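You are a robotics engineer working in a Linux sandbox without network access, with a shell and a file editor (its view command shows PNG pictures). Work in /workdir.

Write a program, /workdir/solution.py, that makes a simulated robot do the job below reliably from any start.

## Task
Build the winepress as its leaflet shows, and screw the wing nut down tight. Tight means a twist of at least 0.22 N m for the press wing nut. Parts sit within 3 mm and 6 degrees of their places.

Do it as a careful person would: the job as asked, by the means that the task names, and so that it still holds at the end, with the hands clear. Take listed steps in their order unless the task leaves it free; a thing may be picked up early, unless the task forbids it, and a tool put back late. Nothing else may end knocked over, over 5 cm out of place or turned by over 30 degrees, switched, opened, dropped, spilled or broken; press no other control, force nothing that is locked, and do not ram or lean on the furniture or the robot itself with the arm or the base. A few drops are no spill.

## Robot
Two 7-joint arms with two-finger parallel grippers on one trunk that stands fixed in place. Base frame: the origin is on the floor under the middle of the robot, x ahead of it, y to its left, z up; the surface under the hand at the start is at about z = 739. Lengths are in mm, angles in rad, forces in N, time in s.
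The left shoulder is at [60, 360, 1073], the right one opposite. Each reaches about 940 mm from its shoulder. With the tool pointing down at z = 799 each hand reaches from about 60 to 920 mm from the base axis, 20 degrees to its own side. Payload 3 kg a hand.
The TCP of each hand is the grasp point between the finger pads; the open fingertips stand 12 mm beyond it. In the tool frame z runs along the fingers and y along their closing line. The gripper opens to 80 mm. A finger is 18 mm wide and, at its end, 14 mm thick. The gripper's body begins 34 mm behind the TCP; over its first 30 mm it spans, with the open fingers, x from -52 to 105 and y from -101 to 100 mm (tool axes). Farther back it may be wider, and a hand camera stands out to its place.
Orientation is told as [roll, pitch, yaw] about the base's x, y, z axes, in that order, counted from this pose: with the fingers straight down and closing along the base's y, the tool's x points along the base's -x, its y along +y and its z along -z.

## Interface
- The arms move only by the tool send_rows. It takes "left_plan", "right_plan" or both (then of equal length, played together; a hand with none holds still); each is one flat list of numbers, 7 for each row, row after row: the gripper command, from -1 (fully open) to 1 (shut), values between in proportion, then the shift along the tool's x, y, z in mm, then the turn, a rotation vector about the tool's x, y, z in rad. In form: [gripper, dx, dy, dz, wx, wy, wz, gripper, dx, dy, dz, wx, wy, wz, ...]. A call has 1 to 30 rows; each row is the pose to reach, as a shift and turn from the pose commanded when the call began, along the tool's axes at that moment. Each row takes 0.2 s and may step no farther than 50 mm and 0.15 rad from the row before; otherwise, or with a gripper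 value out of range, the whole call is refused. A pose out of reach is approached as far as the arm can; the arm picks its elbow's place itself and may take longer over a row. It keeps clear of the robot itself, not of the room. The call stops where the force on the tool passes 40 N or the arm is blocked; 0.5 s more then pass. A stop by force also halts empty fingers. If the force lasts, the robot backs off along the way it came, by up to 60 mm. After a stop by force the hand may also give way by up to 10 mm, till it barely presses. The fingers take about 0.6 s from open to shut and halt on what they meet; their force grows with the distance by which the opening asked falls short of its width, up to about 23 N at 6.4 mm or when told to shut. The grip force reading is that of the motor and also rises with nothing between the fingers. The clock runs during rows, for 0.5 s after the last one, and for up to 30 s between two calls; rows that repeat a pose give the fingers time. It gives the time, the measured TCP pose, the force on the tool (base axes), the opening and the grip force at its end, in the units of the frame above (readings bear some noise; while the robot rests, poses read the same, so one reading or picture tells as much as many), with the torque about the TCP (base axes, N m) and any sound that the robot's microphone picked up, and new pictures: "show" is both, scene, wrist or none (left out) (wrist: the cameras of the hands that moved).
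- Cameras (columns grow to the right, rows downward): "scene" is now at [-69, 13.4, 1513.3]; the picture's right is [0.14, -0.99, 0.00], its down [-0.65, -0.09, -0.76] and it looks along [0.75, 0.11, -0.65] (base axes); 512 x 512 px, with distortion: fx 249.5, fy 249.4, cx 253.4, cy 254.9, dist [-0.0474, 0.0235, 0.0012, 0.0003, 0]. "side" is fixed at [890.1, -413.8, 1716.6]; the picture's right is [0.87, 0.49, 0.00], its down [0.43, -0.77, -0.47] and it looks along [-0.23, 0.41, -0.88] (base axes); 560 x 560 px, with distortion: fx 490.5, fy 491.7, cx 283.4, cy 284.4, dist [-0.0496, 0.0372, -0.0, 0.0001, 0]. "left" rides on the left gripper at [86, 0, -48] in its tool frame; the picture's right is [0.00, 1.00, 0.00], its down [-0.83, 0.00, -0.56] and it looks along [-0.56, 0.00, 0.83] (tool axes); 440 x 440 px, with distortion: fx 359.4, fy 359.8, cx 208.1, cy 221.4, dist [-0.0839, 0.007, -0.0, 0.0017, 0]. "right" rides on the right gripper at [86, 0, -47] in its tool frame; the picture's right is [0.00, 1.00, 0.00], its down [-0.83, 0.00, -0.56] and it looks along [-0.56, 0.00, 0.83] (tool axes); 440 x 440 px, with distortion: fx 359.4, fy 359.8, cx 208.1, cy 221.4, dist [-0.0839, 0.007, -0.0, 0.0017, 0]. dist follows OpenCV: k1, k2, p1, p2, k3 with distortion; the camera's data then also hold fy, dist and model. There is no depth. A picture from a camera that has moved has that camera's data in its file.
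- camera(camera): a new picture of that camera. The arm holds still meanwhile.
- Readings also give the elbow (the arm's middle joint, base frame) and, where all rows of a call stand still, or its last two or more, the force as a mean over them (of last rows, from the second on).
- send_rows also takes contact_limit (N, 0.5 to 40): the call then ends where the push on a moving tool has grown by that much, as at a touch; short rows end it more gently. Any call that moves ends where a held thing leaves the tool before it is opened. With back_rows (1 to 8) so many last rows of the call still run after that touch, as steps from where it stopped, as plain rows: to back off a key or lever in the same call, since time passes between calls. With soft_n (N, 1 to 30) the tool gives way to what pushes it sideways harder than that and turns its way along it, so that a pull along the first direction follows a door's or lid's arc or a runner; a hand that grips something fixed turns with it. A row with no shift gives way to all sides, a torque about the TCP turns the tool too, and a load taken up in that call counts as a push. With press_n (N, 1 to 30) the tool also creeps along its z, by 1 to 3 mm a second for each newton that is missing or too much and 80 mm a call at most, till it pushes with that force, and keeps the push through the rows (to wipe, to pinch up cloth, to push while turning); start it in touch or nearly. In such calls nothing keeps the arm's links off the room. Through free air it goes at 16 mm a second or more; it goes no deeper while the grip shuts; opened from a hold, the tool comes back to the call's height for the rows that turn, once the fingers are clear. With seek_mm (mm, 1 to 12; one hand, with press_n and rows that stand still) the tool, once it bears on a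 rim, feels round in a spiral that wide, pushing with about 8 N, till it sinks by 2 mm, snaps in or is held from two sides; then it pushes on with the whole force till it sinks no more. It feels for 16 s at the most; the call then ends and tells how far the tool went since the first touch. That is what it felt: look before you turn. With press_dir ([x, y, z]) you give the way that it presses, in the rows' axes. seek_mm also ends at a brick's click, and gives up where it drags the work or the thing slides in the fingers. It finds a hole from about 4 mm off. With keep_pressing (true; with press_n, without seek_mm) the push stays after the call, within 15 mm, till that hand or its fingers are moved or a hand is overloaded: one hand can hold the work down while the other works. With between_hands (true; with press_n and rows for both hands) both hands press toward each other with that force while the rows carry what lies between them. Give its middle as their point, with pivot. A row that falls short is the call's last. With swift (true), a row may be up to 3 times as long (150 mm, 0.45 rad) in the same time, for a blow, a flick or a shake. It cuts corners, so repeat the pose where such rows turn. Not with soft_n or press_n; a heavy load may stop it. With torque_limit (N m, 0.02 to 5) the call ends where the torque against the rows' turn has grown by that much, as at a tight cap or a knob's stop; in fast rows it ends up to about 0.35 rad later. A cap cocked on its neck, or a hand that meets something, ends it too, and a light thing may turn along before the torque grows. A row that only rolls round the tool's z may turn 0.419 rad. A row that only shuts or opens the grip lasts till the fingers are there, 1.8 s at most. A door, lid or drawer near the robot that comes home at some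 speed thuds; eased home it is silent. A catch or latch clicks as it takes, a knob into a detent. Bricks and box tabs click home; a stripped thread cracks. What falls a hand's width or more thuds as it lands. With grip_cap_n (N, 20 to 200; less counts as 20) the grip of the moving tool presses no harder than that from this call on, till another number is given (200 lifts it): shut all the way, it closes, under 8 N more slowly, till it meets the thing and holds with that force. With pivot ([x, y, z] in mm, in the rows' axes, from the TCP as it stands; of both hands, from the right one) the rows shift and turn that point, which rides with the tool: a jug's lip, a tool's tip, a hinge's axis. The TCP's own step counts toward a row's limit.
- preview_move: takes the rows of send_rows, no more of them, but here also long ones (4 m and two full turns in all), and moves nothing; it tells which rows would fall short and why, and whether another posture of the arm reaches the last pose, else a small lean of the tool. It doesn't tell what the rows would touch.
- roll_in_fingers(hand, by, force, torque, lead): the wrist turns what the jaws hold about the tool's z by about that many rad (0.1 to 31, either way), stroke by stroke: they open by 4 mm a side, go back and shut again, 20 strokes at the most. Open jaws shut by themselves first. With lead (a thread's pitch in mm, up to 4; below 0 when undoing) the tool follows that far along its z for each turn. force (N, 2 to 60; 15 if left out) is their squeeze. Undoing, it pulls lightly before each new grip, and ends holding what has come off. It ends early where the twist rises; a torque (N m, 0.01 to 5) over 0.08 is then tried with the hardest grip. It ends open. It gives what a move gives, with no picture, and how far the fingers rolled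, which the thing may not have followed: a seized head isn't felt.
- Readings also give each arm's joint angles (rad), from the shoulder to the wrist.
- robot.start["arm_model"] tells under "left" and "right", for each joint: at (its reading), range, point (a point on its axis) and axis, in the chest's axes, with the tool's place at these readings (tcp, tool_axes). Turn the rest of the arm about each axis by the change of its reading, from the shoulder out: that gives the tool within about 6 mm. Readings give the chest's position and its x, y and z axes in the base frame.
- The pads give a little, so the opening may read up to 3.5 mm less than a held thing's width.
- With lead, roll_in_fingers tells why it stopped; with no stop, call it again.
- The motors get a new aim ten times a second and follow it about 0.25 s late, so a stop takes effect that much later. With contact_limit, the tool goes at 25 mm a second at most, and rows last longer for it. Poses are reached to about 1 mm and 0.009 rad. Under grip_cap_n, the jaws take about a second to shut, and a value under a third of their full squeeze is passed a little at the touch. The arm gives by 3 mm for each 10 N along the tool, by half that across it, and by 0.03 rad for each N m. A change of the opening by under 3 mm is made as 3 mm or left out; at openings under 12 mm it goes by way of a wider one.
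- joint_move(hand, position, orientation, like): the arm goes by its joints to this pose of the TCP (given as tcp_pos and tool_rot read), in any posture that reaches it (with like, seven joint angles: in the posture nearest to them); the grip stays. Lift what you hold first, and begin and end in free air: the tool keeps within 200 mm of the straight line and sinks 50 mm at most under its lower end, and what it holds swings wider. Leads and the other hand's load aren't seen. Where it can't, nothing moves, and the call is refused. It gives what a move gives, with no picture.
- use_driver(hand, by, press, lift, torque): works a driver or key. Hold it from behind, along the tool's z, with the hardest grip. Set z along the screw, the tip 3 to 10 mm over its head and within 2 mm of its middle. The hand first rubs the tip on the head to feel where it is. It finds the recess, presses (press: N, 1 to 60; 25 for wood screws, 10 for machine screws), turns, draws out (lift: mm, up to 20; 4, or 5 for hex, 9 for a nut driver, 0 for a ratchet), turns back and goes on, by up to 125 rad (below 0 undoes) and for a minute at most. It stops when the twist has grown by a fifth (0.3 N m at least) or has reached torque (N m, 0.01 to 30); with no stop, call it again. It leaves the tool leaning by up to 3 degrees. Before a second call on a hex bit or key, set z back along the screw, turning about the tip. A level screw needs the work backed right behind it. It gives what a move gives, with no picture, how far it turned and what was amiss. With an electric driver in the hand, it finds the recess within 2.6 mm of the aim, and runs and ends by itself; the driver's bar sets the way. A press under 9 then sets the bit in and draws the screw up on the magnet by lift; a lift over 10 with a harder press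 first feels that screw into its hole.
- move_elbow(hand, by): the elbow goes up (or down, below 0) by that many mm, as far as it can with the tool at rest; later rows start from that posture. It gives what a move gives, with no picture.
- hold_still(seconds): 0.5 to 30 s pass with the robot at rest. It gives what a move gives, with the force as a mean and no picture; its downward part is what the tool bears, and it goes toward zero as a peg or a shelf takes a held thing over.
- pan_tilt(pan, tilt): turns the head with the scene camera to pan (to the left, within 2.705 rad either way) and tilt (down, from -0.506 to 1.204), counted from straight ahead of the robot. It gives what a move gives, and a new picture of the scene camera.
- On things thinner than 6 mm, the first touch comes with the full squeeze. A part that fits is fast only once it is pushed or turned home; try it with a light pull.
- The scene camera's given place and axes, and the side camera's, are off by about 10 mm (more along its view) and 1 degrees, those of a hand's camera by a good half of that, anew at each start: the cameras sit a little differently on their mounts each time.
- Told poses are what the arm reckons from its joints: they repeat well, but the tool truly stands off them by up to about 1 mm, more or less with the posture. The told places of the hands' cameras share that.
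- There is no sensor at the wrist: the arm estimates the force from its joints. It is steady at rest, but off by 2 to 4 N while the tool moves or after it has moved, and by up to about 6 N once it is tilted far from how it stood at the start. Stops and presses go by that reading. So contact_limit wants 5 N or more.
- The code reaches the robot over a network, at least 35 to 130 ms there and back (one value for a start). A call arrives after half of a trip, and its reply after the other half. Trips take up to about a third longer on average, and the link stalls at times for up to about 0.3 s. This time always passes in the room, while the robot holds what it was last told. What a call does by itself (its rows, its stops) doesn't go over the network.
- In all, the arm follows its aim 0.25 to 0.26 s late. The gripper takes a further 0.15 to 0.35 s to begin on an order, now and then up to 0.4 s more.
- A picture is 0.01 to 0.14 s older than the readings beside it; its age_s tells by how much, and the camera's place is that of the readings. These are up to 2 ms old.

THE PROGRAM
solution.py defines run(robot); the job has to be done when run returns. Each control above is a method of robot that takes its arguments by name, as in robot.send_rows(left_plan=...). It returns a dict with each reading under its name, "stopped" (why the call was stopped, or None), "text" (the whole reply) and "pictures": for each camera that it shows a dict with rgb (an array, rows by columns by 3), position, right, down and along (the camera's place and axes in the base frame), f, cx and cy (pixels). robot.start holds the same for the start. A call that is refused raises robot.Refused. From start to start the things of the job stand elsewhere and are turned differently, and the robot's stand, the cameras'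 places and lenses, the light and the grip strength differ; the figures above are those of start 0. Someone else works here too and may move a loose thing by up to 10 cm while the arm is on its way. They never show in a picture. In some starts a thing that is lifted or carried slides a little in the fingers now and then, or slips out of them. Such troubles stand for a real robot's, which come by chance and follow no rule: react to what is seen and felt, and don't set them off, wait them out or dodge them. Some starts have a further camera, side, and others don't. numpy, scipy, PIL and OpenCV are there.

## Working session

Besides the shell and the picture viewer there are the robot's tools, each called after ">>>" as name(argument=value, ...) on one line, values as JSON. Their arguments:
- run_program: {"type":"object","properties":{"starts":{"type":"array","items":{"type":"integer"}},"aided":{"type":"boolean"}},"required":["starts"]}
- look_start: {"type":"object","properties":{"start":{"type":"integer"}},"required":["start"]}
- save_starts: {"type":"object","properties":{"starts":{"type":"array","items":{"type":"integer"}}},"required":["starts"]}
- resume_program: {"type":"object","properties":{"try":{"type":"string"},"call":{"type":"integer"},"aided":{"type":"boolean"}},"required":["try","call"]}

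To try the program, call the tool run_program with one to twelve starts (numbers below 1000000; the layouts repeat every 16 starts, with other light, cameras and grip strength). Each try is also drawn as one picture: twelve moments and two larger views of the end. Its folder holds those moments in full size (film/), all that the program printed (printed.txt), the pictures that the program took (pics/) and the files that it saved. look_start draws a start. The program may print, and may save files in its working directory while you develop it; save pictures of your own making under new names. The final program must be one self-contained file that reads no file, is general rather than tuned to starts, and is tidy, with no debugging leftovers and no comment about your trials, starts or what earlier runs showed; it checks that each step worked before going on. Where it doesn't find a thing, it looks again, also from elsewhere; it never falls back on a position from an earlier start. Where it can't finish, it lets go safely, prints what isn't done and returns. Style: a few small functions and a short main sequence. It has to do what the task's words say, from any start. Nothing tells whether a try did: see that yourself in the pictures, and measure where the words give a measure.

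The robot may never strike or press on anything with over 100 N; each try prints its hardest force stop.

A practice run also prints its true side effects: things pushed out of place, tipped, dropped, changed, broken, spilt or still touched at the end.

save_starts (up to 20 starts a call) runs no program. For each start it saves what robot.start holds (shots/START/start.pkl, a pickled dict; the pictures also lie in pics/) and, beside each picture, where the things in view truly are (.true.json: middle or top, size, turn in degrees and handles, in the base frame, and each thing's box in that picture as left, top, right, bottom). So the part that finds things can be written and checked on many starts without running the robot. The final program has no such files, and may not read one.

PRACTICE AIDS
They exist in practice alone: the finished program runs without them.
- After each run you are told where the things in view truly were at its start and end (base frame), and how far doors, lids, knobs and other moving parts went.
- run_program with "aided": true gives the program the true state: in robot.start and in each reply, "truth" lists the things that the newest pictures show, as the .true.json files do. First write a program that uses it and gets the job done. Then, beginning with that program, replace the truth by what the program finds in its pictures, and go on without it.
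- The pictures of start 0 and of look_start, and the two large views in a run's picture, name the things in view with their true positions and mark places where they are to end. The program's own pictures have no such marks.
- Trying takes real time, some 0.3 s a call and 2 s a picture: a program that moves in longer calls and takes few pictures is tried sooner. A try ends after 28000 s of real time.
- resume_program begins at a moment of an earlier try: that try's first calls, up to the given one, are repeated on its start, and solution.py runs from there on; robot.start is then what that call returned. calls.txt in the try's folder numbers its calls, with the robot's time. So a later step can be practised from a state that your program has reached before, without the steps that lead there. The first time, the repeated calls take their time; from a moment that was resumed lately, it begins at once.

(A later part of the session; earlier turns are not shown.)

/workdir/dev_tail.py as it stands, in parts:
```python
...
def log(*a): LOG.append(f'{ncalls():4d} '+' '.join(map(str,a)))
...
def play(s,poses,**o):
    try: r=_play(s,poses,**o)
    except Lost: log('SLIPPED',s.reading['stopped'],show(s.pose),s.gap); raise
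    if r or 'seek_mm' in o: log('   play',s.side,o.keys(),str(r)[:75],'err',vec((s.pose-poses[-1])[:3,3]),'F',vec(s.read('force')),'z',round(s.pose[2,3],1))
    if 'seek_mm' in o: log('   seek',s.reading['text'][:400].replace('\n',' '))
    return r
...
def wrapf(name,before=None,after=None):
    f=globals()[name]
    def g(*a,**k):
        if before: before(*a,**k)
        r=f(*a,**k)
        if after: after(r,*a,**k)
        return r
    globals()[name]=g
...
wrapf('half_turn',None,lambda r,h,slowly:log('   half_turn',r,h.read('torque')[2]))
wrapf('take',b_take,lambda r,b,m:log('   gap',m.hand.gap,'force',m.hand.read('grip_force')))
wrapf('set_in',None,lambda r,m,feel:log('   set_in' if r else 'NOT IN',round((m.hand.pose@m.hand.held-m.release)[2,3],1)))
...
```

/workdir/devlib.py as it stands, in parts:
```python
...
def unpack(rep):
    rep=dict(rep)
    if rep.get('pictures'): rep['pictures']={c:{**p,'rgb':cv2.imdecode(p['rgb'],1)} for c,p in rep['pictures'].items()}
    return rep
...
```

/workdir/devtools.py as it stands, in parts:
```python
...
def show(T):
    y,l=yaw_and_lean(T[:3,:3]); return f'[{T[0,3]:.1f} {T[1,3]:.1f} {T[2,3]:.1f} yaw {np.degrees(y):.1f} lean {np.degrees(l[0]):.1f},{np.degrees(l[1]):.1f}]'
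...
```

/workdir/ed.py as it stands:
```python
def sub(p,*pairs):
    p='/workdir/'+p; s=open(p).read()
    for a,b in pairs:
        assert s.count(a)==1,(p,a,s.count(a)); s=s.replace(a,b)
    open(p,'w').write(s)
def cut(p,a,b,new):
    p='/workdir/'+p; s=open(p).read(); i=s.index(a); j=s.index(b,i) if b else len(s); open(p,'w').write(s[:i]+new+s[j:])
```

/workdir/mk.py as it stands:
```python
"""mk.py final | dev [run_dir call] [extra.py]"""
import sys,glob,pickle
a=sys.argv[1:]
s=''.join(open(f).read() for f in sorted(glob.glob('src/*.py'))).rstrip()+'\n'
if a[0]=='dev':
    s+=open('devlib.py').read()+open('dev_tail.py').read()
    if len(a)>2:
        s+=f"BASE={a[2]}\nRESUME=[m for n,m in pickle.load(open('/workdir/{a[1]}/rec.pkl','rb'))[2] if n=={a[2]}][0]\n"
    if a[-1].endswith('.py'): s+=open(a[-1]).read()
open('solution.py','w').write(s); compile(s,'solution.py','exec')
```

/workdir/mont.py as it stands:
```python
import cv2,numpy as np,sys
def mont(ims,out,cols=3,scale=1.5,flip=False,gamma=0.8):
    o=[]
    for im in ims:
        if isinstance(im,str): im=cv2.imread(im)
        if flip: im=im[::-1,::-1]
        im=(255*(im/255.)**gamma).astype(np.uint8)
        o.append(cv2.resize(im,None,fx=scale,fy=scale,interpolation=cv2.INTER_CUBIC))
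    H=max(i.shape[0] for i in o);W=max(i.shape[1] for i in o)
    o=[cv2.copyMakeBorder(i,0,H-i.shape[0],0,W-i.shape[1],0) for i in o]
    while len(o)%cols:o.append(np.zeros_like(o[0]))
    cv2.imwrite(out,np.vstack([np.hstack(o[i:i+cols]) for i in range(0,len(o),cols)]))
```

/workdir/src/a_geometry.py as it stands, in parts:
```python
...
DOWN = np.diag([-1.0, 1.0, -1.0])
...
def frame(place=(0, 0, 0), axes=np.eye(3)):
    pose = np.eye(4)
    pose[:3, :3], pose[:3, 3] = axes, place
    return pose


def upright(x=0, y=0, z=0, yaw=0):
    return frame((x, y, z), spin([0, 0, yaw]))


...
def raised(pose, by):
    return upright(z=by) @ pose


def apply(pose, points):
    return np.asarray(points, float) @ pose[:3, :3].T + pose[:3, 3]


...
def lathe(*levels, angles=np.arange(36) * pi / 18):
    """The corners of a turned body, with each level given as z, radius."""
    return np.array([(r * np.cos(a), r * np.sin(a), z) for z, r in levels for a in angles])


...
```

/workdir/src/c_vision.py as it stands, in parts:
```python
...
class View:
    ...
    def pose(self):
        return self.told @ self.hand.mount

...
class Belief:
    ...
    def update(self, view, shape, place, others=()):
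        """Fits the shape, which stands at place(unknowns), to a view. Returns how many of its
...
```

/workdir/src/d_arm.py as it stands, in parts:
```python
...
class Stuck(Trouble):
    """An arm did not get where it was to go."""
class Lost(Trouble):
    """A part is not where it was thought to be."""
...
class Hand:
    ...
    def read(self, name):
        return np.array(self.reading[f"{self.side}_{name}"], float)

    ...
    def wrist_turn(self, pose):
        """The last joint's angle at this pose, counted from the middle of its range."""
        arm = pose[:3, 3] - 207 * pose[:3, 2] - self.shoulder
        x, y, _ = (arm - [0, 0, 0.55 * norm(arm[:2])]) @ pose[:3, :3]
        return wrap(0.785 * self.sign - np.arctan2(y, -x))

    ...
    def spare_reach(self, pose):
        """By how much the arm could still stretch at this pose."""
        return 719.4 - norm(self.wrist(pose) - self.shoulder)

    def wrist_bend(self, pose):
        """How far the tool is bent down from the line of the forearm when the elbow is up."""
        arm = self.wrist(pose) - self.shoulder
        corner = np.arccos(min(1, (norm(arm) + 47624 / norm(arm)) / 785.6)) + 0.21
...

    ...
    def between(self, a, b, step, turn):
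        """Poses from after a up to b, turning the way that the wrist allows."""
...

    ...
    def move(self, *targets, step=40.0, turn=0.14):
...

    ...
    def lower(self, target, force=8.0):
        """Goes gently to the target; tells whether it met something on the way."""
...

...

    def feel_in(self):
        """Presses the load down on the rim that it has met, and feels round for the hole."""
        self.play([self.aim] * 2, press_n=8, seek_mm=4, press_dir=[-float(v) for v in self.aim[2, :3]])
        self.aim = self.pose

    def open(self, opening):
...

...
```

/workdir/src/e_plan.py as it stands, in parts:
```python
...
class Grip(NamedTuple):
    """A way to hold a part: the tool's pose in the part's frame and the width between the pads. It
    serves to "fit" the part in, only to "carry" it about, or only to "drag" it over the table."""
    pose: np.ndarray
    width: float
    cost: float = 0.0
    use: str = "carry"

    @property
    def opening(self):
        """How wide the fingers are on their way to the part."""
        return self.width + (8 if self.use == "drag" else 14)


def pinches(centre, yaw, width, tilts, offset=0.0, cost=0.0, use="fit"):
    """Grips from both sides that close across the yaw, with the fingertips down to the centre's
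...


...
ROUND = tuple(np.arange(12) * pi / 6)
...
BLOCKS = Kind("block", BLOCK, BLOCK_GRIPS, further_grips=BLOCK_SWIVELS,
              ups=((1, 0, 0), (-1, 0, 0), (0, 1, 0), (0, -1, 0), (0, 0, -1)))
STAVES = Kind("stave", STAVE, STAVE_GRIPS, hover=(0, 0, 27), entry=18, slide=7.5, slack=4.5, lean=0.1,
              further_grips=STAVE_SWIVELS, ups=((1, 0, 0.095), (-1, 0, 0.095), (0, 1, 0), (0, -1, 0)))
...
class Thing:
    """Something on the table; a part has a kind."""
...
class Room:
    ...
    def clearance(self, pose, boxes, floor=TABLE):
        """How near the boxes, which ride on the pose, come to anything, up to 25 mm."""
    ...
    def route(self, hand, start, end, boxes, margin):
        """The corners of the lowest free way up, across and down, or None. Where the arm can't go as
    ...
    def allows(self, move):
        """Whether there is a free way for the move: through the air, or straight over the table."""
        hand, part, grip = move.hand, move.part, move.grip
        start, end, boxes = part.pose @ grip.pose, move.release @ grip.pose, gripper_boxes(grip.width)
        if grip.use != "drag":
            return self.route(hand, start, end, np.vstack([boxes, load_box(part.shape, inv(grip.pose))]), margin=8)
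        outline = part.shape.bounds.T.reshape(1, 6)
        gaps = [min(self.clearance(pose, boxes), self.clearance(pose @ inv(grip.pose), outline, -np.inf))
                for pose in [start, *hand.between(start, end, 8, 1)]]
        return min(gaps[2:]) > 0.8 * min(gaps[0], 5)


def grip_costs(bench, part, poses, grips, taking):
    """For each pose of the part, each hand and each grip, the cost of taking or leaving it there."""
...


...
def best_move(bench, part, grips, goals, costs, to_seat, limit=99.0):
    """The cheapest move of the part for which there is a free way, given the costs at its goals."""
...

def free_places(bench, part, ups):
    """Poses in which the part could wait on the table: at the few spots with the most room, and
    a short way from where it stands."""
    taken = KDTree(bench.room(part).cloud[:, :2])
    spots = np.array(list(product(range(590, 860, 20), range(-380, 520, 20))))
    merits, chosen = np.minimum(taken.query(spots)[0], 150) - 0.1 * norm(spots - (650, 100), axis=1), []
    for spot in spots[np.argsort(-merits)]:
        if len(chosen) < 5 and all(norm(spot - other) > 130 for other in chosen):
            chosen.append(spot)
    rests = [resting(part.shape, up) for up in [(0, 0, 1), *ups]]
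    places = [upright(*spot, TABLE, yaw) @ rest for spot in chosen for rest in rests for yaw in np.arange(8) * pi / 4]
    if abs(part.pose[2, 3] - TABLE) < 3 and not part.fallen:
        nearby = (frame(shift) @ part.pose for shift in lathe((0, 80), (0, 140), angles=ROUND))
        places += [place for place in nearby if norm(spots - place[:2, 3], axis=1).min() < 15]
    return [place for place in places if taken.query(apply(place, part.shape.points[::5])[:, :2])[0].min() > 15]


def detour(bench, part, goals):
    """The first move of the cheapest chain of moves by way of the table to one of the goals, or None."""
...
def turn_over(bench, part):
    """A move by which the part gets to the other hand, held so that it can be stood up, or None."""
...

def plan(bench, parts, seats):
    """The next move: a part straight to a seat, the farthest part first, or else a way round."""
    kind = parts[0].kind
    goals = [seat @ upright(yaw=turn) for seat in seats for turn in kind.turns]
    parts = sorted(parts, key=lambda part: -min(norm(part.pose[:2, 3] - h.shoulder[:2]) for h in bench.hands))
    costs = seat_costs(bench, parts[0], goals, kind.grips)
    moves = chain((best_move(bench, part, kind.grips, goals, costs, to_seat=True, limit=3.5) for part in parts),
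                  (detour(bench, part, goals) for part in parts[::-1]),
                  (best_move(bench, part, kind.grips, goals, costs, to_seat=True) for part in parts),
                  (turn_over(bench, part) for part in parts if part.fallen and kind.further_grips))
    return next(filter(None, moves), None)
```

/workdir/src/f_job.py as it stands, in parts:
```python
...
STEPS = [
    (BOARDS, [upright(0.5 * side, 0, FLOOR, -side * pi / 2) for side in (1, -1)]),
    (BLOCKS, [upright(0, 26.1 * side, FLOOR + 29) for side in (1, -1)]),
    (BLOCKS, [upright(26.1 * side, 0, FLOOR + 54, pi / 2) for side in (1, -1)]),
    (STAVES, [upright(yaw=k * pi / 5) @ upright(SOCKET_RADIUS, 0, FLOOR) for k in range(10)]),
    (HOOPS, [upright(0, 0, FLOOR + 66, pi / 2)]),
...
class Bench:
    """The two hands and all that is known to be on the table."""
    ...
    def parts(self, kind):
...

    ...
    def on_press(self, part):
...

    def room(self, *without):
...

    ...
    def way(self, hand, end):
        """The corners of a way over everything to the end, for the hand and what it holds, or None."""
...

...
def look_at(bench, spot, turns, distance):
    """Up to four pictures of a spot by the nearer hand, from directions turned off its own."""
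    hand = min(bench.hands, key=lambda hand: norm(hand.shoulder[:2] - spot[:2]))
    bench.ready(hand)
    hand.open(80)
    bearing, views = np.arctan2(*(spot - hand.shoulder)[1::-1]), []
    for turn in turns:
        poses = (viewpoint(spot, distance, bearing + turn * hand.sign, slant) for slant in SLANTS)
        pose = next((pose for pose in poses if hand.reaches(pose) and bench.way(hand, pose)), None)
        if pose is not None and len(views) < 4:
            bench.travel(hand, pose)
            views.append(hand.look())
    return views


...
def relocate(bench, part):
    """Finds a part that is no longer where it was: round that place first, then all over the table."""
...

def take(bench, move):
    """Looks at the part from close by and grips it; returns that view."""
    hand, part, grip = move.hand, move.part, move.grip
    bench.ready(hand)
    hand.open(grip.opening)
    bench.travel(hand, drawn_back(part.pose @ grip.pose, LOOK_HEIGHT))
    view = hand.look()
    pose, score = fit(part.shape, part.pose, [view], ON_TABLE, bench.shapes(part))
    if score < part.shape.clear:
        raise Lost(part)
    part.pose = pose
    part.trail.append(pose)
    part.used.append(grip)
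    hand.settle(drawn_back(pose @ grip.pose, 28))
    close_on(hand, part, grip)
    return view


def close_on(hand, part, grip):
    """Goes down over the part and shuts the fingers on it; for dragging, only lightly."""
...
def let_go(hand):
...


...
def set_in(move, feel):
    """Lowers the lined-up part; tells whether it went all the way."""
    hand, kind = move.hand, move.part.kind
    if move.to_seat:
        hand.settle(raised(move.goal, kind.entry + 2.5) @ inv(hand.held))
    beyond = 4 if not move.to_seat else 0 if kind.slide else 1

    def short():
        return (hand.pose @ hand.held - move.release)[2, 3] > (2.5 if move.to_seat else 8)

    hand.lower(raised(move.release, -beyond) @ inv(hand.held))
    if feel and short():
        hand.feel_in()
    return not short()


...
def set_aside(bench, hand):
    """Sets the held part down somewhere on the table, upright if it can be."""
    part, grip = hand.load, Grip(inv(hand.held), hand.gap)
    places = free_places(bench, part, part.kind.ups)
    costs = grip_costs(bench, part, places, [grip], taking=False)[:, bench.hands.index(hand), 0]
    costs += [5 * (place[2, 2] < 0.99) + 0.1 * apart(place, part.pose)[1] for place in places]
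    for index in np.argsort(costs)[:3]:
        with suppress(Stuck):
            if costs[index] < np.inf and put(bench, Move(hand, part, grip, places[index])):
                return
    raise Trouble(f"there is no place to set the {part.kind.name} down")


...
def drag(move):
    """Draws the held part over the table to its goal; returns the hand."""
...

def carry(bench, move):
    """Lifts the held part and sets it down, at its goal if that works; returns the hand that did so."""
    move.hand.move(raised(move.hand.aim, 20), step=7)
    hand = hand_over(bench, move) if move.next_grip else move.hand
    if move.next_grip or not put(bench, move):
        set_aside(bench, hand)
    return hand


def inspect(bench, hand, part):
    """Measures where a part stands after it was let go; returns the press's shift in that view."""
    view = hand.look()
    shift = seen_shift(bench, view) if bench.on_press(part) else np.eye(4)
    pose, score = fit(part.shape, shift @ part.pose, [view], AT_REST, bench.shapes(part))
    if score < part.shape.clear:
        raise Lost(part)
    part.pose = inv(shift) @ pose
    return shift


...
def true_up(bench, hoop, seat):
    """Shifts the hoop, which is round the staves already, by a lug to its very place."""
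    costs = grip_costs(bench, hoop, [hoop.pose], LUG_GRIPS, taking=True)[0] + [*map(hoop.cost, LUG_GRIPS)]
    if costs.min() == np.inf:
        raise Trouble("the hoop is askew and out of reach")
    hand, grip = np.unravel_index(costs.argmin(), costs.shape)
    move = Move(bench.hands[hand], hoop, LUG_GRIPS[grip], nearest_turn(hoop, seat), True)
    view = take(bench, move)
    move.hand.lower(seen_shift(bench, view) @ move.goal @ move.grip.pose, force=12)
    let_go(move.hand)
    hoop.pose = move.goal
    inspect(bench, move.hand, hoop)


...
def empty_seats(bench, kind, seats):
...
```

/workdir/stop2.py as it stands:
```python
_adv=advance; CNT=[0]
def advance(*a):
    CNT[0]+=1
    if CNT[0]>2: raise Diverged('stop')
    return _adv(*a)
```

View /workdir/o.png

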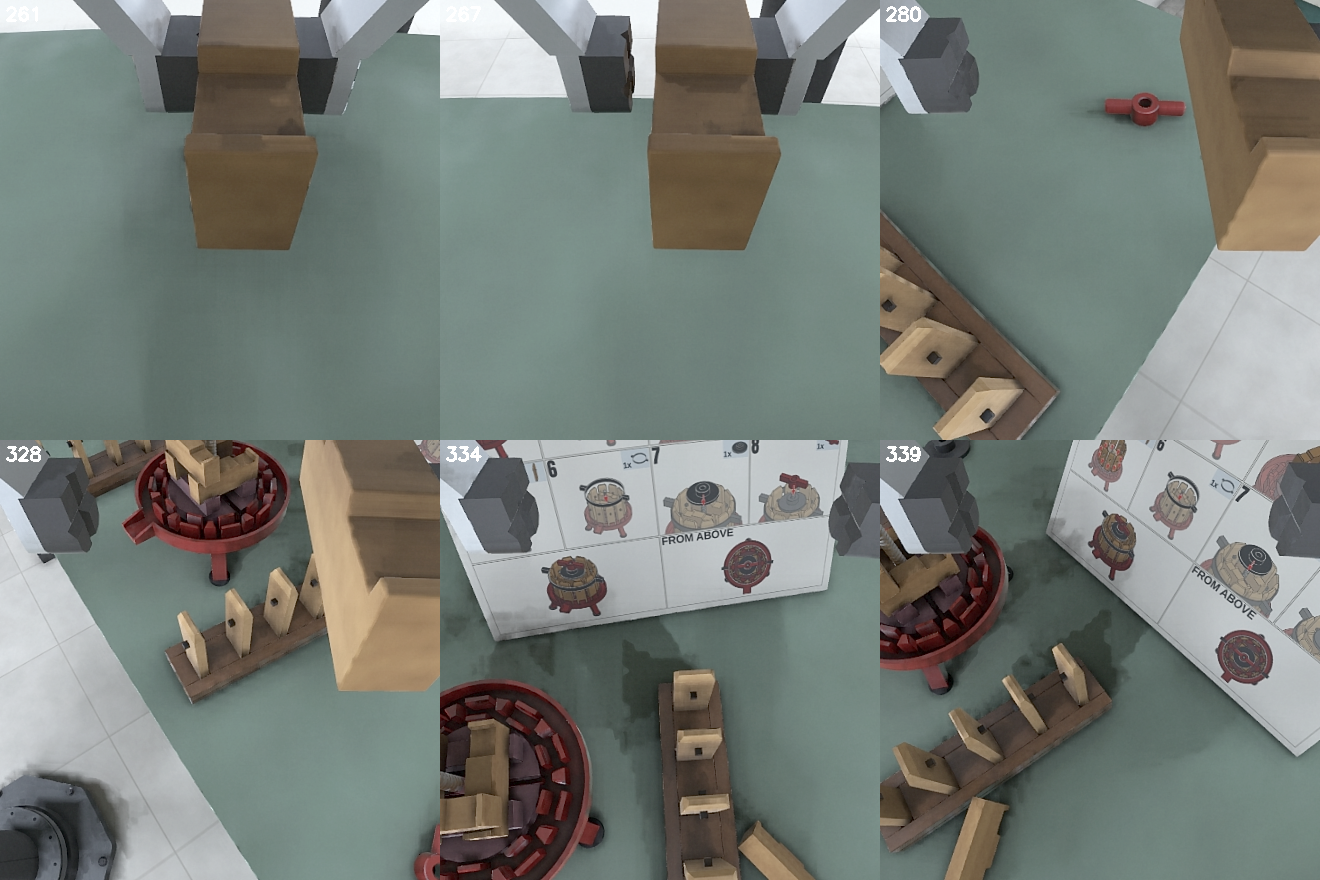

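```bash
cd /workdir && cat > off.py <<'E'
from devtools import *
def bench_at(run,call,which=-1):
    st,calls,marks=pickle.load(open(f'/workdir/runs/{run}/rec.pkl','rb'))
    class R: start=unpack(st)
    b=Bench(R); s=[m for n,m in marks if n==call][which]
    for sh,k,d in s['things']:
        t=Thing(globals()[sh],d['pose'],globals().get(k)); t.__dict__.update(d); b.things.append(t)
    b.press=b.things[0]
    for h,d in zip(b.hands,s['hands']):
        h.__dict__.update(d); h.load=b.things[d['load']] if d.get('load') else None
    return b,calls
def mv(m): return m and f"{m.part.kind.name} {m.hand.side} w{m.grip.width} {m.grip.use} tool{show(m.part.pose@m.grip.pose@frame(axes=DOWN))} -> {show(m.goal)} seat={m.to_seat} next={m.next_grip and m.next_grip.width}"
E
cat > x6.py <<'E'
from off import *
b,calls=bench_at('033_start62',303)
for t in b.things:
    if t.kind is not STAVES: print(t.kind and t.kind.name,t.middle)
part=[t for t in b.parts(BLOCKS) if t.fallen][0]
seats=empty_seats(b,*STEPS[1]); goals=[s@upright(yaw=t) for s in seats for t in (0,pi)]
print('places',len(free_places(b,part,part.kind.ups)),{tuple(p[:2,3].round(-1)) for p in free_places(b,part,())})
t=time.time(); print('detour',mv(detour(b,part,goals)),time.time()-t)
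m=turn_over(b,part); print(mv(m))
h=b.hands[0]
for n,kw,r in calls[:339]:
    if n!='camera':
        for x in b.hands: x.reading.update(r)
for x in b.hands: x.aim=x.pose; print(show(x.pose@frame(axes=DOWN)))
h.load=part; h.held=inv(m.next_grip.pose); part.pose=h.pose@h.held; print(show(part.pose), np.degrees(np.arcsin(m.next_grip.pose[2,0])))
grip=Grip(inv(h.held),h.gap); places=free_places(b,part,part.kind.ups)
c=grip_costs(b,part,places,[grip],False)[:,0,0]; print(np.sort(c)[:8])
for i in np.argsort(c)[:4]: print(show(places[i]), b.way(h,raised(places[i],40)@grip.pose) is not None)
print(h.spare_reach(h.pose),h.wrist_turn(h.pose),h.wrist_bend(h.pose))
E
python x6.py
```

```text
None [712.531  99.656 829.663]
None [687.376 273.918 750.65 ]
None [669.135 -84.993 750.65 ]
None [ 972.666 -200.674  870.351]
hoop [689.776 455.751 746.75 ]
board [689.694 100.543 811.698]
board [749.46   99.581 811.423]
block [ 776.07  -287.729  754.   ]
block [719.893  74.002 839.042]
block [ 648.597 -411.711  748.188]
block [ 780.007 -176.534  754.   ]
plate [916.412 322.449 749.4  ]
wing nut [ 590.895 -319.893  750.1  ]
places 240 {(np.float64(650.0), np.float64(-220.0)), (np.float64(850.0), np.float64(200.0)), (np.float64(850.0), np.float64(0.0)), (np.float64(590.0), np.float64(0.0)), (np.float64(690.0), np.float64(-380.0))}
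detour None 87.19453978538513
block right w30 carry tool[656.4 -403.4 756.0 yaw 46.7 lean -7.4,6.9] -> [620.0 0.0 1000.0 yaw -0.3 lean -42.5,-1.4] seat=False next=20.2
[591.6 12.3 1014.5 yaw -170.0 lean -39.0,-28.2]
[430.6 -471.1 1061.1 yaw 0.4 lean -0.1,0.1]
[618.7 -1.6 999.2 yaw 1.0 lean -42.0,-3.3] 22.91831180523293
[inf inf inf inf inf inf inf inf]
[650.0 -220.0 739.0 yaw 0.0 lean 0.0,0.0] True
[650.0 -220.0 739.0 yaw 45.0 lean 0.0,0.0] False
[650.0 -220.0 739.0 yaw 90.0 lean 0.0,0.0] False
[650.0 -220.0 739.0 yaw 135.0 lean 0.0,0.0] False
289.60925255918886 -2.2249974700987813 -0.18625135475900967
```

```bash
cd /workdir && python - <<'E'
import glob,re
tot={}
for f in sorted(glob.glob('runs/02[4-9]_*/log.txt')+glob.glob('runs/033_*/log.txt')):
    L=open(f).read().split('\n'); kind=None
    for i,l in enumerate(L):
        m=re.search(r'MOVE (\w+)',l)
        if m: kind=m[1]; tot[kind]=tot.get(kind,0)+1; frm=re.search(r'\[(\S+) (\S+)',l)
        if 'SLIPPED' in l:
            p=re.search(r'\[(\S+) (\S+) (\S+)',l)
            rest=L[i+1:i+14]; r=next((x for x in rest if 'RELOCATED' in x),''); h=[x for x in rest if 'HUNT' in x]; n=next((x for x in rest if 'MOVE' in x),'')
            lean=re.search(r'l(\S+),(\S+)\]',h[0]) if h else None
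            print(f[5:16],kind,f'from {float(frm[1]):.0f},{float(frm[2]):.0f} at',*[round(float(v)) for v in p.groups()],'->',(re.search(r'\(.*?\)',r) or [''])[0],'lean',lean and round((float(lean[1])**2+float(lean[2])**2)**.5),'RELAY' if 'RELAY' in n else 'ok' if n else 'NONE')
print(tot)
E
```

```text
024_start20 stave from 730,-92 at 730 -91 992 -> (730.0 -92.9 797.8) lean 0 ok
024_start20 stave from 613,289 at 612 290 863 -> (612.5 288.2 797.8) lean 0 ok
024_start21 stave from 824,277 at 824 274 943 -> (823.9 275.5 798.1) lean 0 ok
024_start21 wing from 664,-335 at 704 -44 958 -> (544.5 -308.7 749.4) lean 85 NONE
024_start23 stave from 758,-63 at 758 -64 1033 -> (757.4 -62.0 798.5) lean 0 ok
024_start24 block from 803,-233 at 590 -20 794 -> (594.0 -15.9 753.9) lean 0 ok
024_start24 plate from 865,456 at 865 456 780 -> (865.3 457.0 749.1) lean 0 ok
024_start24 plate from 865,457 at 864 457 965 -> (863.6 451.2 749.2) lean 1 ok
024_start27 board from 672,-230 at 700 -254 985 -> (687.6 -233.0 754.5) lean 0 ok
024_start27 block from 632,-241 at 607 -238 781 -> (629.7 -240.2 753.2) lean 0 ok
024_start27 stave from 610,266 at 610 267 863 -> (533.6 340.7 747.7) lean 84 RELAY
026_start31 hoop from 689,509 at 598 505 780 -> (688.3 508.5 746.3) lean 0 ok
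026_start31 hoop from 688,508 at 720 8 973 -> (693.9 146.1 857.4) lean 142 ok
026_start32 stave from 748,257 at 748 258 861 -> (747.4 256.4 798.7) lean 0 ok
026_start32 plate from 913,397 at 912 398 764 -> (869.6 448.7 750.4) lean 1 ok
026_start34 block from 831,-168 at 831 -168 793 -> (832.9 -168.8 753.6) lean 0 RELAY
026_start34 block from 833,-169 at 833 -169 795 ->  lean 1 NONE
026_start41 block from 589,-259 at 563 -258 780 -> (589.3 -257.3 753.5) lean 0 ok
026_start41 plate from 846,431 at 806 326 935 -> (821.9 367.7 750.7) lean 1 ok
027_start34 block from 831,-168 at 831 -168 795 -> (832.1 -168.8 753.8) lean 1 RELAY
027_start34 block from 832,-169 at 832 -169 791 -> (832.6 -169.8 754.0) lean 0 RELAY
027_start34 block from 832,-170 at 833 -170 795 -> (834.1 -169.8 753.7) lean 0 RELAY
027_start34 block from 834,-170 at 834 -168 794 -> (834.0 -169.8 753.8) lean 0 RELAY
027_start34 block from 834,-170 at 834 -170 794 -> (835.9 -171.2 753.9) lean 0 RELAY
027_start34 block from 836,-171 at 836 -171 790 -> (836.6 -171.8 754.1) lean 0 RELAY
027_start34 block from 836,-172 at 837 -172 794 -> (837.7 -172.0 754.1) lean 1 RELAY
027_start34 block from 838,-172 at 838 -171 794 -> (838.5 -171.7 754.0) lean 0 RELAY
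027_start34 block from 838,-172 at 838 -171 792 -> (840.2 -173.0 753.9) lean 0 RELAY
027_start34 block from 840,-173 at 840 -173 792 -> (841.7 -173.2 753.9) lean 0 RELAY
027_start34 block from 842,-173 at 842 -172 794 -> (842.7 -173.7 754.0) lean 0 RELAY
027_start34 block from 843,-174 at 842 -174 793 -> (842.8 -173.5 754.1) lean 0 RELAY
027_start34 block from 843,-174 at 843 -174 794 -> (844.7 -174.6 753.7) lean 0 NONE
027_start40 board from 654,-216 at 679 -242 773 -> (725.9 -263.2 755.1) lean 0 ok
027_start42 block from 816,-179 at 815 -180 795 -> (814.9 -178.8 753.3) lean 0 RELAY
027_start42 block from 815,-179 at 814 -179 793 -> (811.8 -178.0 753.5) lean 0 RELAY
027_start42 block from 812,-178 at 811 -179 792 -> (808.5 -179.0 753.4) lean 0 RELAY
027_start42 block from 808,-179 at 808 -178 792 -> (806.3 -177.8 753.4) lean 0 RELAY
027_start42 block from 806,-178 at 806 -178 793 -> (805.0 -178.4 753.6) lean 0 RELAY
027_start42 block from 805,-178 at 805 -177 794 -> (802.1 -177.2 753.5) lean 0 RELAY
027_start42 block from 802,-177 at 802 -177 791 -> (800.6 -177.0 753.4) lean 0 RELAY
027_start42 block from 801,-177 at 800 -176 793 -> (799.0 -176.8 753.4) lean 0 RELAY
027_start42 block from 799,-177 at 798 -176 792 -> (798.9 -177.6 753.5) lean 0 RELAY
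027_start42 block from 799,-178 at 798 -176 793 -> (797.6 -177.8 753.4) lean 0 RELAY
027_start42 block from 798,-178 at 797 -178 792 -> (795.2 -177.9 753.3) lean 0 RELAY
027_start42 block from 795,-178 at 794 -177 793 -> (795.0 -178.0 753.3) lean 0 RELAY
027_start42 block from 795,-178 at 794 -177 792 -> (794.0 -177.9 753.5) lean 0 NONE
027_start44 block from 794,-371 at 765 -368 960 -> (790.8 -372.4 754.3) lean 0 ok
027_start44 block from 794,-169 at 793 -169 794 -> (794.8 -168.6 754.7) lean 0 RELAY
027_start44 block from 795,-168 at 794 -168 794 -> (795.2 -168.6 754.4) lean 1 RELAY
027_start44 block from 795,-169 at 793 -168 794 -> (795.9 -168.7 754.5) lean 0 RELAY
027_start44 block from 796,-169 at 794 -168 793 -> (796.1 -168.7 754.5) lean 1 RELAY
027_start44 block from 796,-169 at 795 -166 795 -> (797.2 -168.9 754.2) lean 0 RELAY
027_start44 block from 797,-169 at 796 -167 794 -> (798.3 -168.8 754.4) lean 0 RELAY
027_start44 block from 798,-169 at 798 -166 792 -> (800.4 -169.0 754.6) lean 0 RELAY
027_start44 block from 800,-169 at 800 -167 794 -> (801.1 -169.2 754.6) lean 1 RELAY
027_start44 block from 801,-169 at 801 -168 792 -> (802.8 -169.4 754.7) lean 0 RELAY
027_start44 block from 803,-170 at 803 -168 794 -> (804.2 -169.2 754.7) lean 0 RELAY
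027_start44 block from 804,-169 at 805 -168 784 -> (806.1 -168.9 754.5) lean 1 RELAY
027_start44 block from 806,-169 at 804 -169 793 -> (807.0 -169.2 754.6) lean 1 NONE
027_start49 block from 779,-376 at 755 -367 760 -> (817.9 -428.0 753.4) lean 0 ok
027_start49 block from 818,-428 at 764 -273 961 -> (860.2 -278.0 748.6) lean 90 RELAY
027_start49 block from 805,-161 at 805 -160 793 -> (805.3 -160.6 753.7) lean 0 RELAY
027_start49 block from 805,-160 at 805 -160 793 -> (804.8 -160.4 753.2) lean 0 RELAY
027_start49 block from 805,-160 at 804 -159 793 -> (804.6 -160.6 753.6) lean 0 RELAY
027_start49 block from 804,-161 at 805 -160 793 -> (804.1 -160.9 753.8) lean 0 RELAY
027_start49 block from 804,-161 at 804 -160 791 -> (802.2 -161.8 753.3) lean 0 RELAY
027_start49 block from 802,-162 at 802 -161 792 -> (801.0 -161.3 753.5) lean 0 RELAY
027_start49 block from 801,-161 at 800 -161 794 -> (800.3 -161.6 753.8) lean 0 RELAY
027_start49 block from 800,-162 at 800 -159 793 -> (800.9 -160.9 753.6) lean 0 RELAY
027_start49 block from 801,-161 at 801 -161 792 -> (800.8 -160.9 753.6) lean 0 RELAY
027_start49 block from 801,-161 at 800 -161 791 -> (800.4 -161.4 753.2) lean 0 NONE
027_start54 stave from 747,274 at 746 274 950 -> (734.7 322.8 761.4) lean 113 RELAY
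028_start34 stave from 865,-65 at 866 -66 948 -> (1022.2 -85.3 840.6) lean 68 ok
028_start34 stave from 726,310 at 726 309 861 -> (726.1 309.1 798.8) lean 0 ok
028_start42 block from 816,-179 at 816 -210 776 -> (815.4 -176.0 753.9) lean 0 RELAY
028_start44 block from 813,-292 at 784 -289 844 -> (809.8 -307.0 750.2) lean 90 RELAY
028_start44 plate from 823,405 at 825 405 772 ->  lean None NONE
028_start49 block from 779,-376 at 754 -366 896 -> (710.4 -333.5 749.1) lean 90 RELAY
028_start49 block from 806,-160 at 666 -161 784 -> (668.5 -160.3 754.4) lean 0 ok
028_start49 stave from 679,-83 at 678 -82 860 -> (679.4 -83.3 798.9) lean 0 ok
028_start49 hoop from 693,478 at 786 480 780 -> (696.1 475.3 746.3) lean 0 ok
029_start34 stave from 626,304 at 625 305 952 -> (625.6 304.3 798.6) lean 0 ok
029_start34 wing from 662,-383 at 663 -384 812 -> (665.7 -365.1 752.7) lean 90 RELAY
029_start34 wing from 658,-373 at 648 500 775 -> (642.6 490.3 750.3) lean 2 ok
029_start47 stave from 664,-94 at 663 -93 860 -> (665.2 -94.6 798.3) lean 0 ok
029_start48 block from 808,-278 at 782 -274 859 -> (806.6 -267.7 753.2) lean 0 ok
029_start48 stave from 847,258 at 848 258 861 -> (847.2 258.0 798.7) lean 0 ok
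029_start48 stave from 715,-97 at 715 -96 862 -> (716.3 -96.6 797.9) lean 0 ok
029_start51 stave from 759,-100 at 759 -100 861 -> (759.5 -100.8 797.7) lean 0 ok
029_start55 stave from 855,-50 at 845 -41 974 -> (860.9 40.6 755.0) lean 89 ok
029_start56 stave from 798,-66 at 796 -67 861 -> (797.5 -66.3 798.4) lean 0 ok
029_start56 stave from 697,287 at 696 287 917 -> (698.1 288.3 798.4) lean 0 ok
029_start56 wing from 653,-323 at 652 -324 778 -> (652.0 -324.1 750.5) lean 0 ok
029_start56 wing from 652,-324 at 652 -324 814 -> (696.9 -278.9 754.0) lean 90 RELAY
029_start57 board from 552,-224 at 582 -202 791 -> (582.1 -224.5 754.6) lean 0 ok
029_start57 stave from 628,-80 at 628 -80 860 -> (636.0 -81.6 797.0) lean 12 ok
033_start60 block from 792,-168 at 671 -238 784 -> (670.1 -237.6 753.9) lean 0 ok
033_start60 stave from 855,296 at 855 297 942 -> (855.3 295.9 797.9) lean 0 ok
033_start61 stave from 635,-92 at 635 -92 1004 -> (625.6 -93.5 796.9) lean 12 ok
033_start62 board from 563,-215 at 590 -240 772 -> (653.0 -238.4 754.6) lean 0 ok
033_start62 block from 788,-222 at 763 -221 897 -> (793.3 -228.0 753.2) lean 0 ok
033_start62 block from 706,-331 at 680 -331 908 -> (648.6 -411.7 748.2) lean 90 RELAY
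033_start65 block from 781,-376 at 756 -366 761 -> (863.6 -424.5 754.0) lean 1 ok
033_start66 board from 547,-180 at 578 -162 897 -> (686.2 -125.2 759.9) lean 123 NONE
033_start69 block from 679,-224 at 653 -221 908 -> (726.2 -207.1 753.6) lean 180 RELAY
{'board': 120, 'block': 321, 'stave': 435, 'hoop': 61, 'plate': 48, 'wing': 48}
```

```bash
cd /workdir && cat > x7.py <<'E'
from off import *
import cProfile,pstats
b,calls=bench_at('033_start62',303)
part=[t for t in b.parts(BLOCKS) if t.fallen][0]
grips=part.kind.grips+part.kind.further_grips
print(len(grips))
c=grip_costs(b,part,[part.pose],grips,True)[0]
for h in range(2):
    ok=np.flatnonzero(c[h]<np.inf); print(h,len(ok),{(grips[i].width,round(np.degrees(np.arccos(-(part.pose@grips[i].pose)[2,2])))) for i in ok})
places=free_places(b,part,part.kind.ups)
pr=cProfile.Profile(); pr.enable()
W=grip_costs(b,part,places,grips,True)
pr.disable(); pstats.Stats(pr).sort_stats('cumtime').print_stats(12)
ok=np.flatnonzero(c[1]<np.inf)
for k,p in enumerate(places):
    n=(W[k,1,ok]<np.inf).sum()
    if n and abs(p[2,0])>.9: print(show(p),n,(W[k]<np.inf).sum(1))
E
python x7.py 2>&1 | cut -c1-200 | head -60
```

```text
782
0 0 set()
1 24 {(30, 30), (30, 20), (30, 10), (30, 0), (30, 40)}
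         20534222 function calls in 86.513 seconds

   Ordered by: cumulative time
   List reduced from 90 to 12 due to restriction <12>

   ncalls  tottime  percall  cumtime  percall filename:lineno(function)
        1    0.776    0.776   86.513   86.513 <string>:1010(grip_costs)
   375360    1.075    0.000   85.557    0.000 <string>:962(hazard)
    65082   31.351    0.000   66.559    0.001 <string>:950(clearance)
  2151850   30.513    0.000   30.513    0.000 {method 'reduce' of 'numpy.ufunc' objects}
   935360    0.381    0.000   17.152    0.000 {method 'sum' of 'numpy.ndarray' objects}
    58460    0.047    0.000    7.983    0.000 {method 'all' of 'numpy.ndarray' objects}
   252616    0.121    0.000    7.072    0.000 {built-in method builtins.min}
    27112    1.720    0.000    6.952    0.000 <string>:972(<genexpr>)
   129062    4.864    0.000    5.357    0.000 <string>:50(apply)
```

```bash
cd /workdir && cp -r src old/src_ctx8a && python - <<'E'
from ed import *
sub('src/d_arm.py',
('''    def feel_in(self):
        """Presses the load down on the rim that it has met, and feels round for the hole."""
        self.play([self.aim] * 2, press_n=8, seek_mm=4, press_dir=[-float(v) for v in self.aim[2, :3]])
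        self.aim = self.pose
''','''    def bear_down(self, poses, **options):
        """Runs through the poses while it presses lightly on what lies under the fingers."""
        self.play(poses, press_n=8, press_dir=[-float(v) for v in self.aim[2, :3]], **options)
        self.aim = self.pose
'''))
sub('src/e_plan.py',
('''    serves to "fit" the part in, only to "carry" it about, or only to "drag" it over the table."""''',
'''    serves to "fit" the part in, only to "carry" it about, or only to "drag" it over the table. To
    "rake" it, the fingers stay shut and rest on its top."""'''),
('''        return self.width + (8 if self.use == "drag" else 14)''','''        return self.width + {"rake": 0, "drag": 8}.get(self.use, 14)'''),
('''        if grip.use != "drag":
            return self.route(''','''        if grip.use == "rake":
            return all(self.clearance(pose, boxes) > 2 for pose in hand.between(start, end, 8, 1))
        if grip.use != "drag":
            return self.route('''),
('''def free_places(bench, part, ups):
    """Poses in which the part could wait on the table: at the few spots with the most room, and
    a short way from where it stands."""''','''def free_places(bench, part, ups, count=5, spacing=130):
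    """Poses in which the part could wait on the table: at the few spots with the most room, and
    a short way from where it stands."""'''),
('''        if len(chosen) < 5 and all(norm(spot - other) > 130 for other in chosen):''',
'''        if len(chosen) < count and all(norm(spot - other) > spacing for other in chosen):'''),
('''def plan(bench, parts, seats):''','''def raking(bench, part):
    """A move that draws a part into the open, where the fingers can get round it, or None."""
    cloud, taken = apply(part.pose, part.shape.cloud), KDTree(bench.room(part).cloud)
    shifts = [shift for shift in lathe((0, 70), (0, 120), angles=ROUND)
              if all(taken.query(cloud + share * shift + (0, 0, 6))[0].min() > 2.5 for share in np.arange(2, 17) / 16)]
    if not shifts:
        return None
    spots = part.middle + np.vstack([(0, 0, 0), lathe((0, 25), angles=ROUND[::2])])
    tops = {np.argmax(cloud[:, 2] - 0.3 * norm((cloud - spot)[:, :2], axis=1)) for spot in spots}
    grips = [grip._replace(pose=inv(part.pose) @ grip.pose) for top, yaw in product(tops, ROUND[:6])
             for grip in pinches(cloud[top] + (0, 0, 5), yaw, 0, (0, 0.3, -0.3, 0.5, 0.7), use="rake")]
    goals, ends = [frame(shift) @ part.pose for shift in shifts], (part.middle + shifts)[:, :2]
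    cramped = np.maximum([100 - taken.query(cloud + shift)[0].min() for shift in shifts], 0)
    outlying = norm(ends - np.clip(ends, (590, -380), (800, 500)), axis=1)
    costs = grip_costs(bench, part, goals, grips, taking=False) + 0.05 * (cramped + 2 * outlying)[:, None, None]
    return best_move(bench, part, grips, goals, costs + np.random.default_rng(len(part.used)).random(len(grips)), False)


def plan(bench, parts, seats):'''),
('''                  (turn_over(bench, part) for part in parts if part.fallen and kind.further_grips))''',
'''                  (turn_over(bench, part) for part in parts if part.fallen and kind.further_grips),
                  (raking(bench, part) for part in parts if not bench.on_press(part)))'''))
sub('src/f_job.py',
('''def take(bench, move):
    """Looks at the part from close by and grips it; returns that view."""''','''def approach(bench, move):
    """Looks at the part from close by and brings the fingers over it; returns that view."""'''),
('''    close_on(hand, part, grip)
    return view
''','''    return view
'''),
('''        hand.feel_in()''','''        hand.bear_down([hand.aim] * 2, seek_mm=4)'''),
('''    places = free_places(bench, part, part.kind.ups)
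    costs = grip_costs(bench, part, places, [grip]''','''    places = free_places(bench, part, part.kind.ups, count=20, spacing=60)
    costs = grip_costs(bench, part, places, [grip]'''),
('''def carry(bench, move):''','''def rake(bench, move):
    """Draws the part toward its goal by the fingertips on its top, and sees where it has got to."""
    hand, (x, y, _) = move.hand, (move.goal - move.part.pose)[:3, 3]
    hand.lower(raised(move.part.pose @ move.grip.pose, -8), force=6)
    hand.bear_down(hand.between(hand.aim, upright(x, y) @ hand.aim, 4.5, 1))
    let_go(hand)
    move.part.pose = move.goal
    relocate(bench, move.part)


def carry(bench, move):'''),
('''def inspect(bench, hand, part):''','''def clings(hand, part):
    """Shuts the fingers in case the part has stayed on one of them; tells whether they hold it again."""
    hand.open(0)
    if hand.gap > 2:
        hand.load, part.pose = part, hand.pose @ hand.held
    return hand.load is part


def inspect(bench, hand, part):'''),
('''    if score < part.shape.clear:
        raise Lost(part)
    part.pose = inv(shift) @ pose''','''    if score < part.shape.clear:
        raise Stuck(f"the {part.kind.name} clings to a finger") if clings(hand, part) else Lost(part)
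    part.pose = inv(shift) @ pose'''),
('''    view = take(bench, move)
''','''    view = approach(bench, move)
    close_on(move.hand, hoop, move.grip)
'''),
('''    take(bench, move)
    hand = drag(move) if move.grip.use == "drag" else carry(bench, move)
    inspect(bench, hand, move.part)
''','''    approach(bench, move)
    if move.grip.use == "rake":
        rake(bench, move)
        return
    close_on(move.hand, move.part, move.grip)
    hand = drag(move) if move.grip.use == "drag" else carry(bench, move)
    inspect(bench, hand, move.part)
'''))
sub('dev_tail.py',("wrapf('take',b_take,lambda r,b,m:log('   gap',m.hand.gap,'force',m.hand.read('grip_force')))",
"wrapf('approach',b_take); wrapf('close_on',None,lambda r,h,p,g:log('   gap',h.gap,'force',h.read('grip_force'))); wrapf('rake',lambda b,m:log('RAKE',show(m.part.pose@m.grip.pose@frame(axes=DOWN)))); wrapf('clings',None,lambda r,h,p:log('CLINGS',r,h.gap))"),
("if r or 'seek_mm' in o: log","if r or 'press_n' in o: log"))
E
cat > x8.py <<'E'
from off import *
def last(run):
    st,calls,marks=pickle.load(open(f'/workdir/runs/{run}/rec.pkl','rb')); return marks[-1][0]
for run in ('033_start66','033_start68','029_start55'):
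    n=last(run); b,calls=bench_at(run,n)
    for part in b.things:
        if part.kind and part.fallen:
            t=time.time(); print(run,n,part.middle,mv(raking(b,part)),time.time()-t)
b,calls=bench_at('033_start62',303)
part=[t for t in b.parts(BLOCKS) if t.fallen][0]; m=turn_over(b,part); h=b.hands[0]
grip=m.next_grip; part.pose=m.goal
t=time.time(); places=free_places(b,part,part.kind.ups,20,60); c=grip_costs(b,part,places,[grip],False)[:,0,0]; print(len(places),(c<np.inf).sum(),time.time()-t)
for i in np.argsort(c)[:6]: print(show(places[i]),c[i])
E
python x8.py
```

```text
033_start66 138 [ 686.243 -125.195  759.921] board right w0 rake tool[673.1 -122.8 807.0 yaw 60.0 lean 0.0,0.0] -> [630.3 -199.1 744.3 yaw -8.6 lean 121.5,-17.4] seat=False next=None 16.848283767700195
033_start68 410 [ 616.535 -151.342  757.051] block right w0 rake tool[598.9 -164.2 791.8 yaw 90.0 lean 0.0,0.0] -> [611.8 -264.6 769.6 yaw -146.0 lean 120.5,83.8] seat=False next=None 23.204673528671265
029_start55 1028 [860.028  38.497 755.638] None 2.42464017868042
708 16 0.5851426124572754
[590.0 360.0 739.0 yaw -90.0 lean 0.0,0.0] 0.0
[690.0 460.0 739.0 yaw -90.0 lean 0.0,0.0] 0.0
[850.0 500.0 739.0 yaw 0.0 lean 0.0,0.0] 1.8310546873401278e-06
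[590.0 360.0 739.0 yaw 0.0 lean 0.0,0.0] 1.8310546873401278e-06
[690.0 460.0 739.0 yaw 0.0 lean 0.0,0.0] 1.8310546873401278e-06
[690.0 460.0 739.0 yaw 180.0 lean 0.0,0.0] 1.8310546873401278e-06
```

```bash
cd /workdir && sed 's/>2/>3/' stop2.py > stop3.py && python mk.py dev runs/033_start66 138 stop3.py
```

```text
(no output)
```

>>> resume_program(try="033_start66", call=138, aided=true)

```text
start 66: the program ran to its end; ended at 614 s after 224 calls; force stops 0; side effects: none; picture: runs/034_start66/film.png
truly, at the start (base frame, mm): press stave middle [576.0, 301.0, 798.0], turned 3.0 degrees; press stave middle [626.0, 304.0, 798.0], turned 3.0 degrees; press stave middle [676.0, 306.0, 798.0], turned 3.0 degrees; press stave middle [726.0, 309.0, 798.0], turned 3.0 degrees; press stave middle [776.0, 311.0, 798.0], turned 3.0 degrees; press stave middle [665.0, -55.0, 798.0], turned -3.0 degrees; press stave middle [715.0, -58.0, 798.0], turned -3.0 degrees; press stave middle [765.0, -60.0, 798.0], turned -3.0 degrees; press stave middle [815.0, -63.0, 798.0], turned -3.0 degrees; press stave middle [864.0, -65.0, 798.0], turned -3.0 degrees; press hoop middle [641.0, 454.0, 747.0], turned -5.0 degrees; half moon board middle [573.0, -188.0, 756.0], turned -108.0 degrees; half moon board middle [701.0, -248.0, 756.0], turned -87.0 degrees; notched press block middle [830.0, -167.0, 754.0], turned -22.0 degrees; notched press block middle [791.0, -231.0, 754.0], turned -5.0 degrees; notched press block middle [799.0, -286.0, 754.0], turned -4.0 degrees
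truly, at the end (base frame, mm): press stave middle [576.0, 301.0, 798.0], turned 3.0 degrees; press stave middle [626.0, 304.0, 798.0], turned 3.0 degrees; press stave middle [676.0, 306.0, 798.0], turned 3.0 degrees; press stave middle [726.0, 309.0, 798.0], turned 3.0 degrees; press stave middle [776.0, 311.0, 798.0], turned 3.0 degrees; press stave middle [665.0, -55.0, 798.0], turned -3.0 degrees; press stave middle [715.0, -58.0, 798.0], turned -3.0 degrees; press stave middle [765.0, -60.0, 798.0], turned -3.0 degrees; press stave middle [815.0, -63.0, 798.0], turned -3.0 degrees; press stave middle [864.0, -65.0, 798.0], turned -3.0 degrees; press hoop middle [641.0, 454.0, 747.0], turned -5.0 degrees; half moon board middle [618.0, -181.0, 756.0], turned -12.0 degrees; half moon board middle [750.0, 100.0, 812.0], turned -90.0 degrees; notched press block middle [830.0, -167.0, 754.0], turned -22.0 degrees; notched press block middle [791.0, -231.0, 754.0], turned -5.0 degrees; notched press block middle [799.0, -286.0, 754.0], turned -4.0 degrees
```

```bash
cd /workdir && grep -v "fit PRESS" runs/034_start66/log.txt | cut -c1-190; python mk.py dev runs/033_start68 410 stop3.py
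```

```text
 138 MOVE board right w0 tilt 0.90 RELAY [690.3 -95.2 744.3 y-9 l121.5,-17.4] -> [630.3 -199.1 744.3 y-9 l121.5,-17.4]
 144    fit BOARD 0.93 (-0.5 0.1 0.1) (0.0 0.0 -0.0)
 147 RAKE [672.6 -122.7 807.1 y60 l0.0,0.0]
 148    play right dict_keys(['contact_limit']) stopped in row 10 (right hand): the force on the tool changed by as much as err (-0.0 -0.0 4.8) F (0.5 1.3 2.4) z 803.9
 149    play right dict_keys(['press_n', 'press_dir']) it fell short err (1.3 3.4 -52.4) F (3.5 7.7 6.6) z 751.5
 173 HUNT board 4 0.90 [682.2 -109.7 772.8 y-25 l169.6,-58.1] 12
 173 RELOCATED (675.8 -138.7 756.2) [] [([674.0, -138.0, 756.0], -12.0, 180)]
 173 MOVE board right w0 tilt 0.01 RELAY [682.2 -109.7 772.8 y-25 l169.6,-58.1] -> [622.2 -213.6 772.8 y-25 l169.6,-58.1]
 179    fit BOARD 0.90 (-0.5 0.9 -0.5) (0.1 -0.1 0.0)
 184 RAKE [688.2 -162.3 789.3 y90 l0.1,-0.1]
 185    play right dict_keys(['contact_limit']) stopped in row 10 (right hand): the force on the tool changed by as much as err (0.8 -0.9 4.0) F (0.6 0.7 1.8) z 785.3
 186    play right dict_keys(['press_n', 'press_dir']) it fell short err (1.7 3.6 -33.9) F (4.4 11.1 8.7) z 751.4
 210 HUNT board 4 0.54 [672.5 -133.7 778.9 y168 l44.2,-8.9] 12
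 301 HUNT board 16 0.81 [670.6 -143.4 788.8 y-11 l-132.7,26.4] 39
 325 HUNT board 4 0.84 [670.6 -143.3 788.4 y-11 l-132.6,26.6] 12
 325 RELOCATED (668.8 -152.1 755.5) [([667.0, -152.0, 756.0], -12.0, 136)] [([667.0, -152.0, 756.0], -12.0, 136)]
 325 MOVE board right w0 tilt -0.76 RELAY [670.6 -143.3 788.4 y-11 l-132.6,26.6] -> [609.9 -178.3 788.4 y-11 l-132.6,26.6]
 331    fit BOARD 0.94 (-0.5 1.1 -0.1) (-0.0 -0.0 0.1)
 336 RAKE [693.2 -148.6 803.0 y90 l-0.0,-0.0]
 337    play right dict_keys(['contact_limit']) stopped in row 10 (right hand): the force on the tool changed by as much as err (0.3 -0.5 3.6) F (-0.9 0.1 1.2) z 798.6
 338    play right dict_keys(['press_n', 'press_dir']) None err (1.3 0.9 0.0) F (2.6 3.3 6.1) z 798.6
 362 HUNT board 4 0.86 [622.1 -172.4 788.2 y-11 l-132.6,26.6] 11
 362 RELOCATED (620.2 -181.2 755.4) [] [([618.0, -181.0, 756.0], -12.0, 136)]
 362 DIVERGED stop
```

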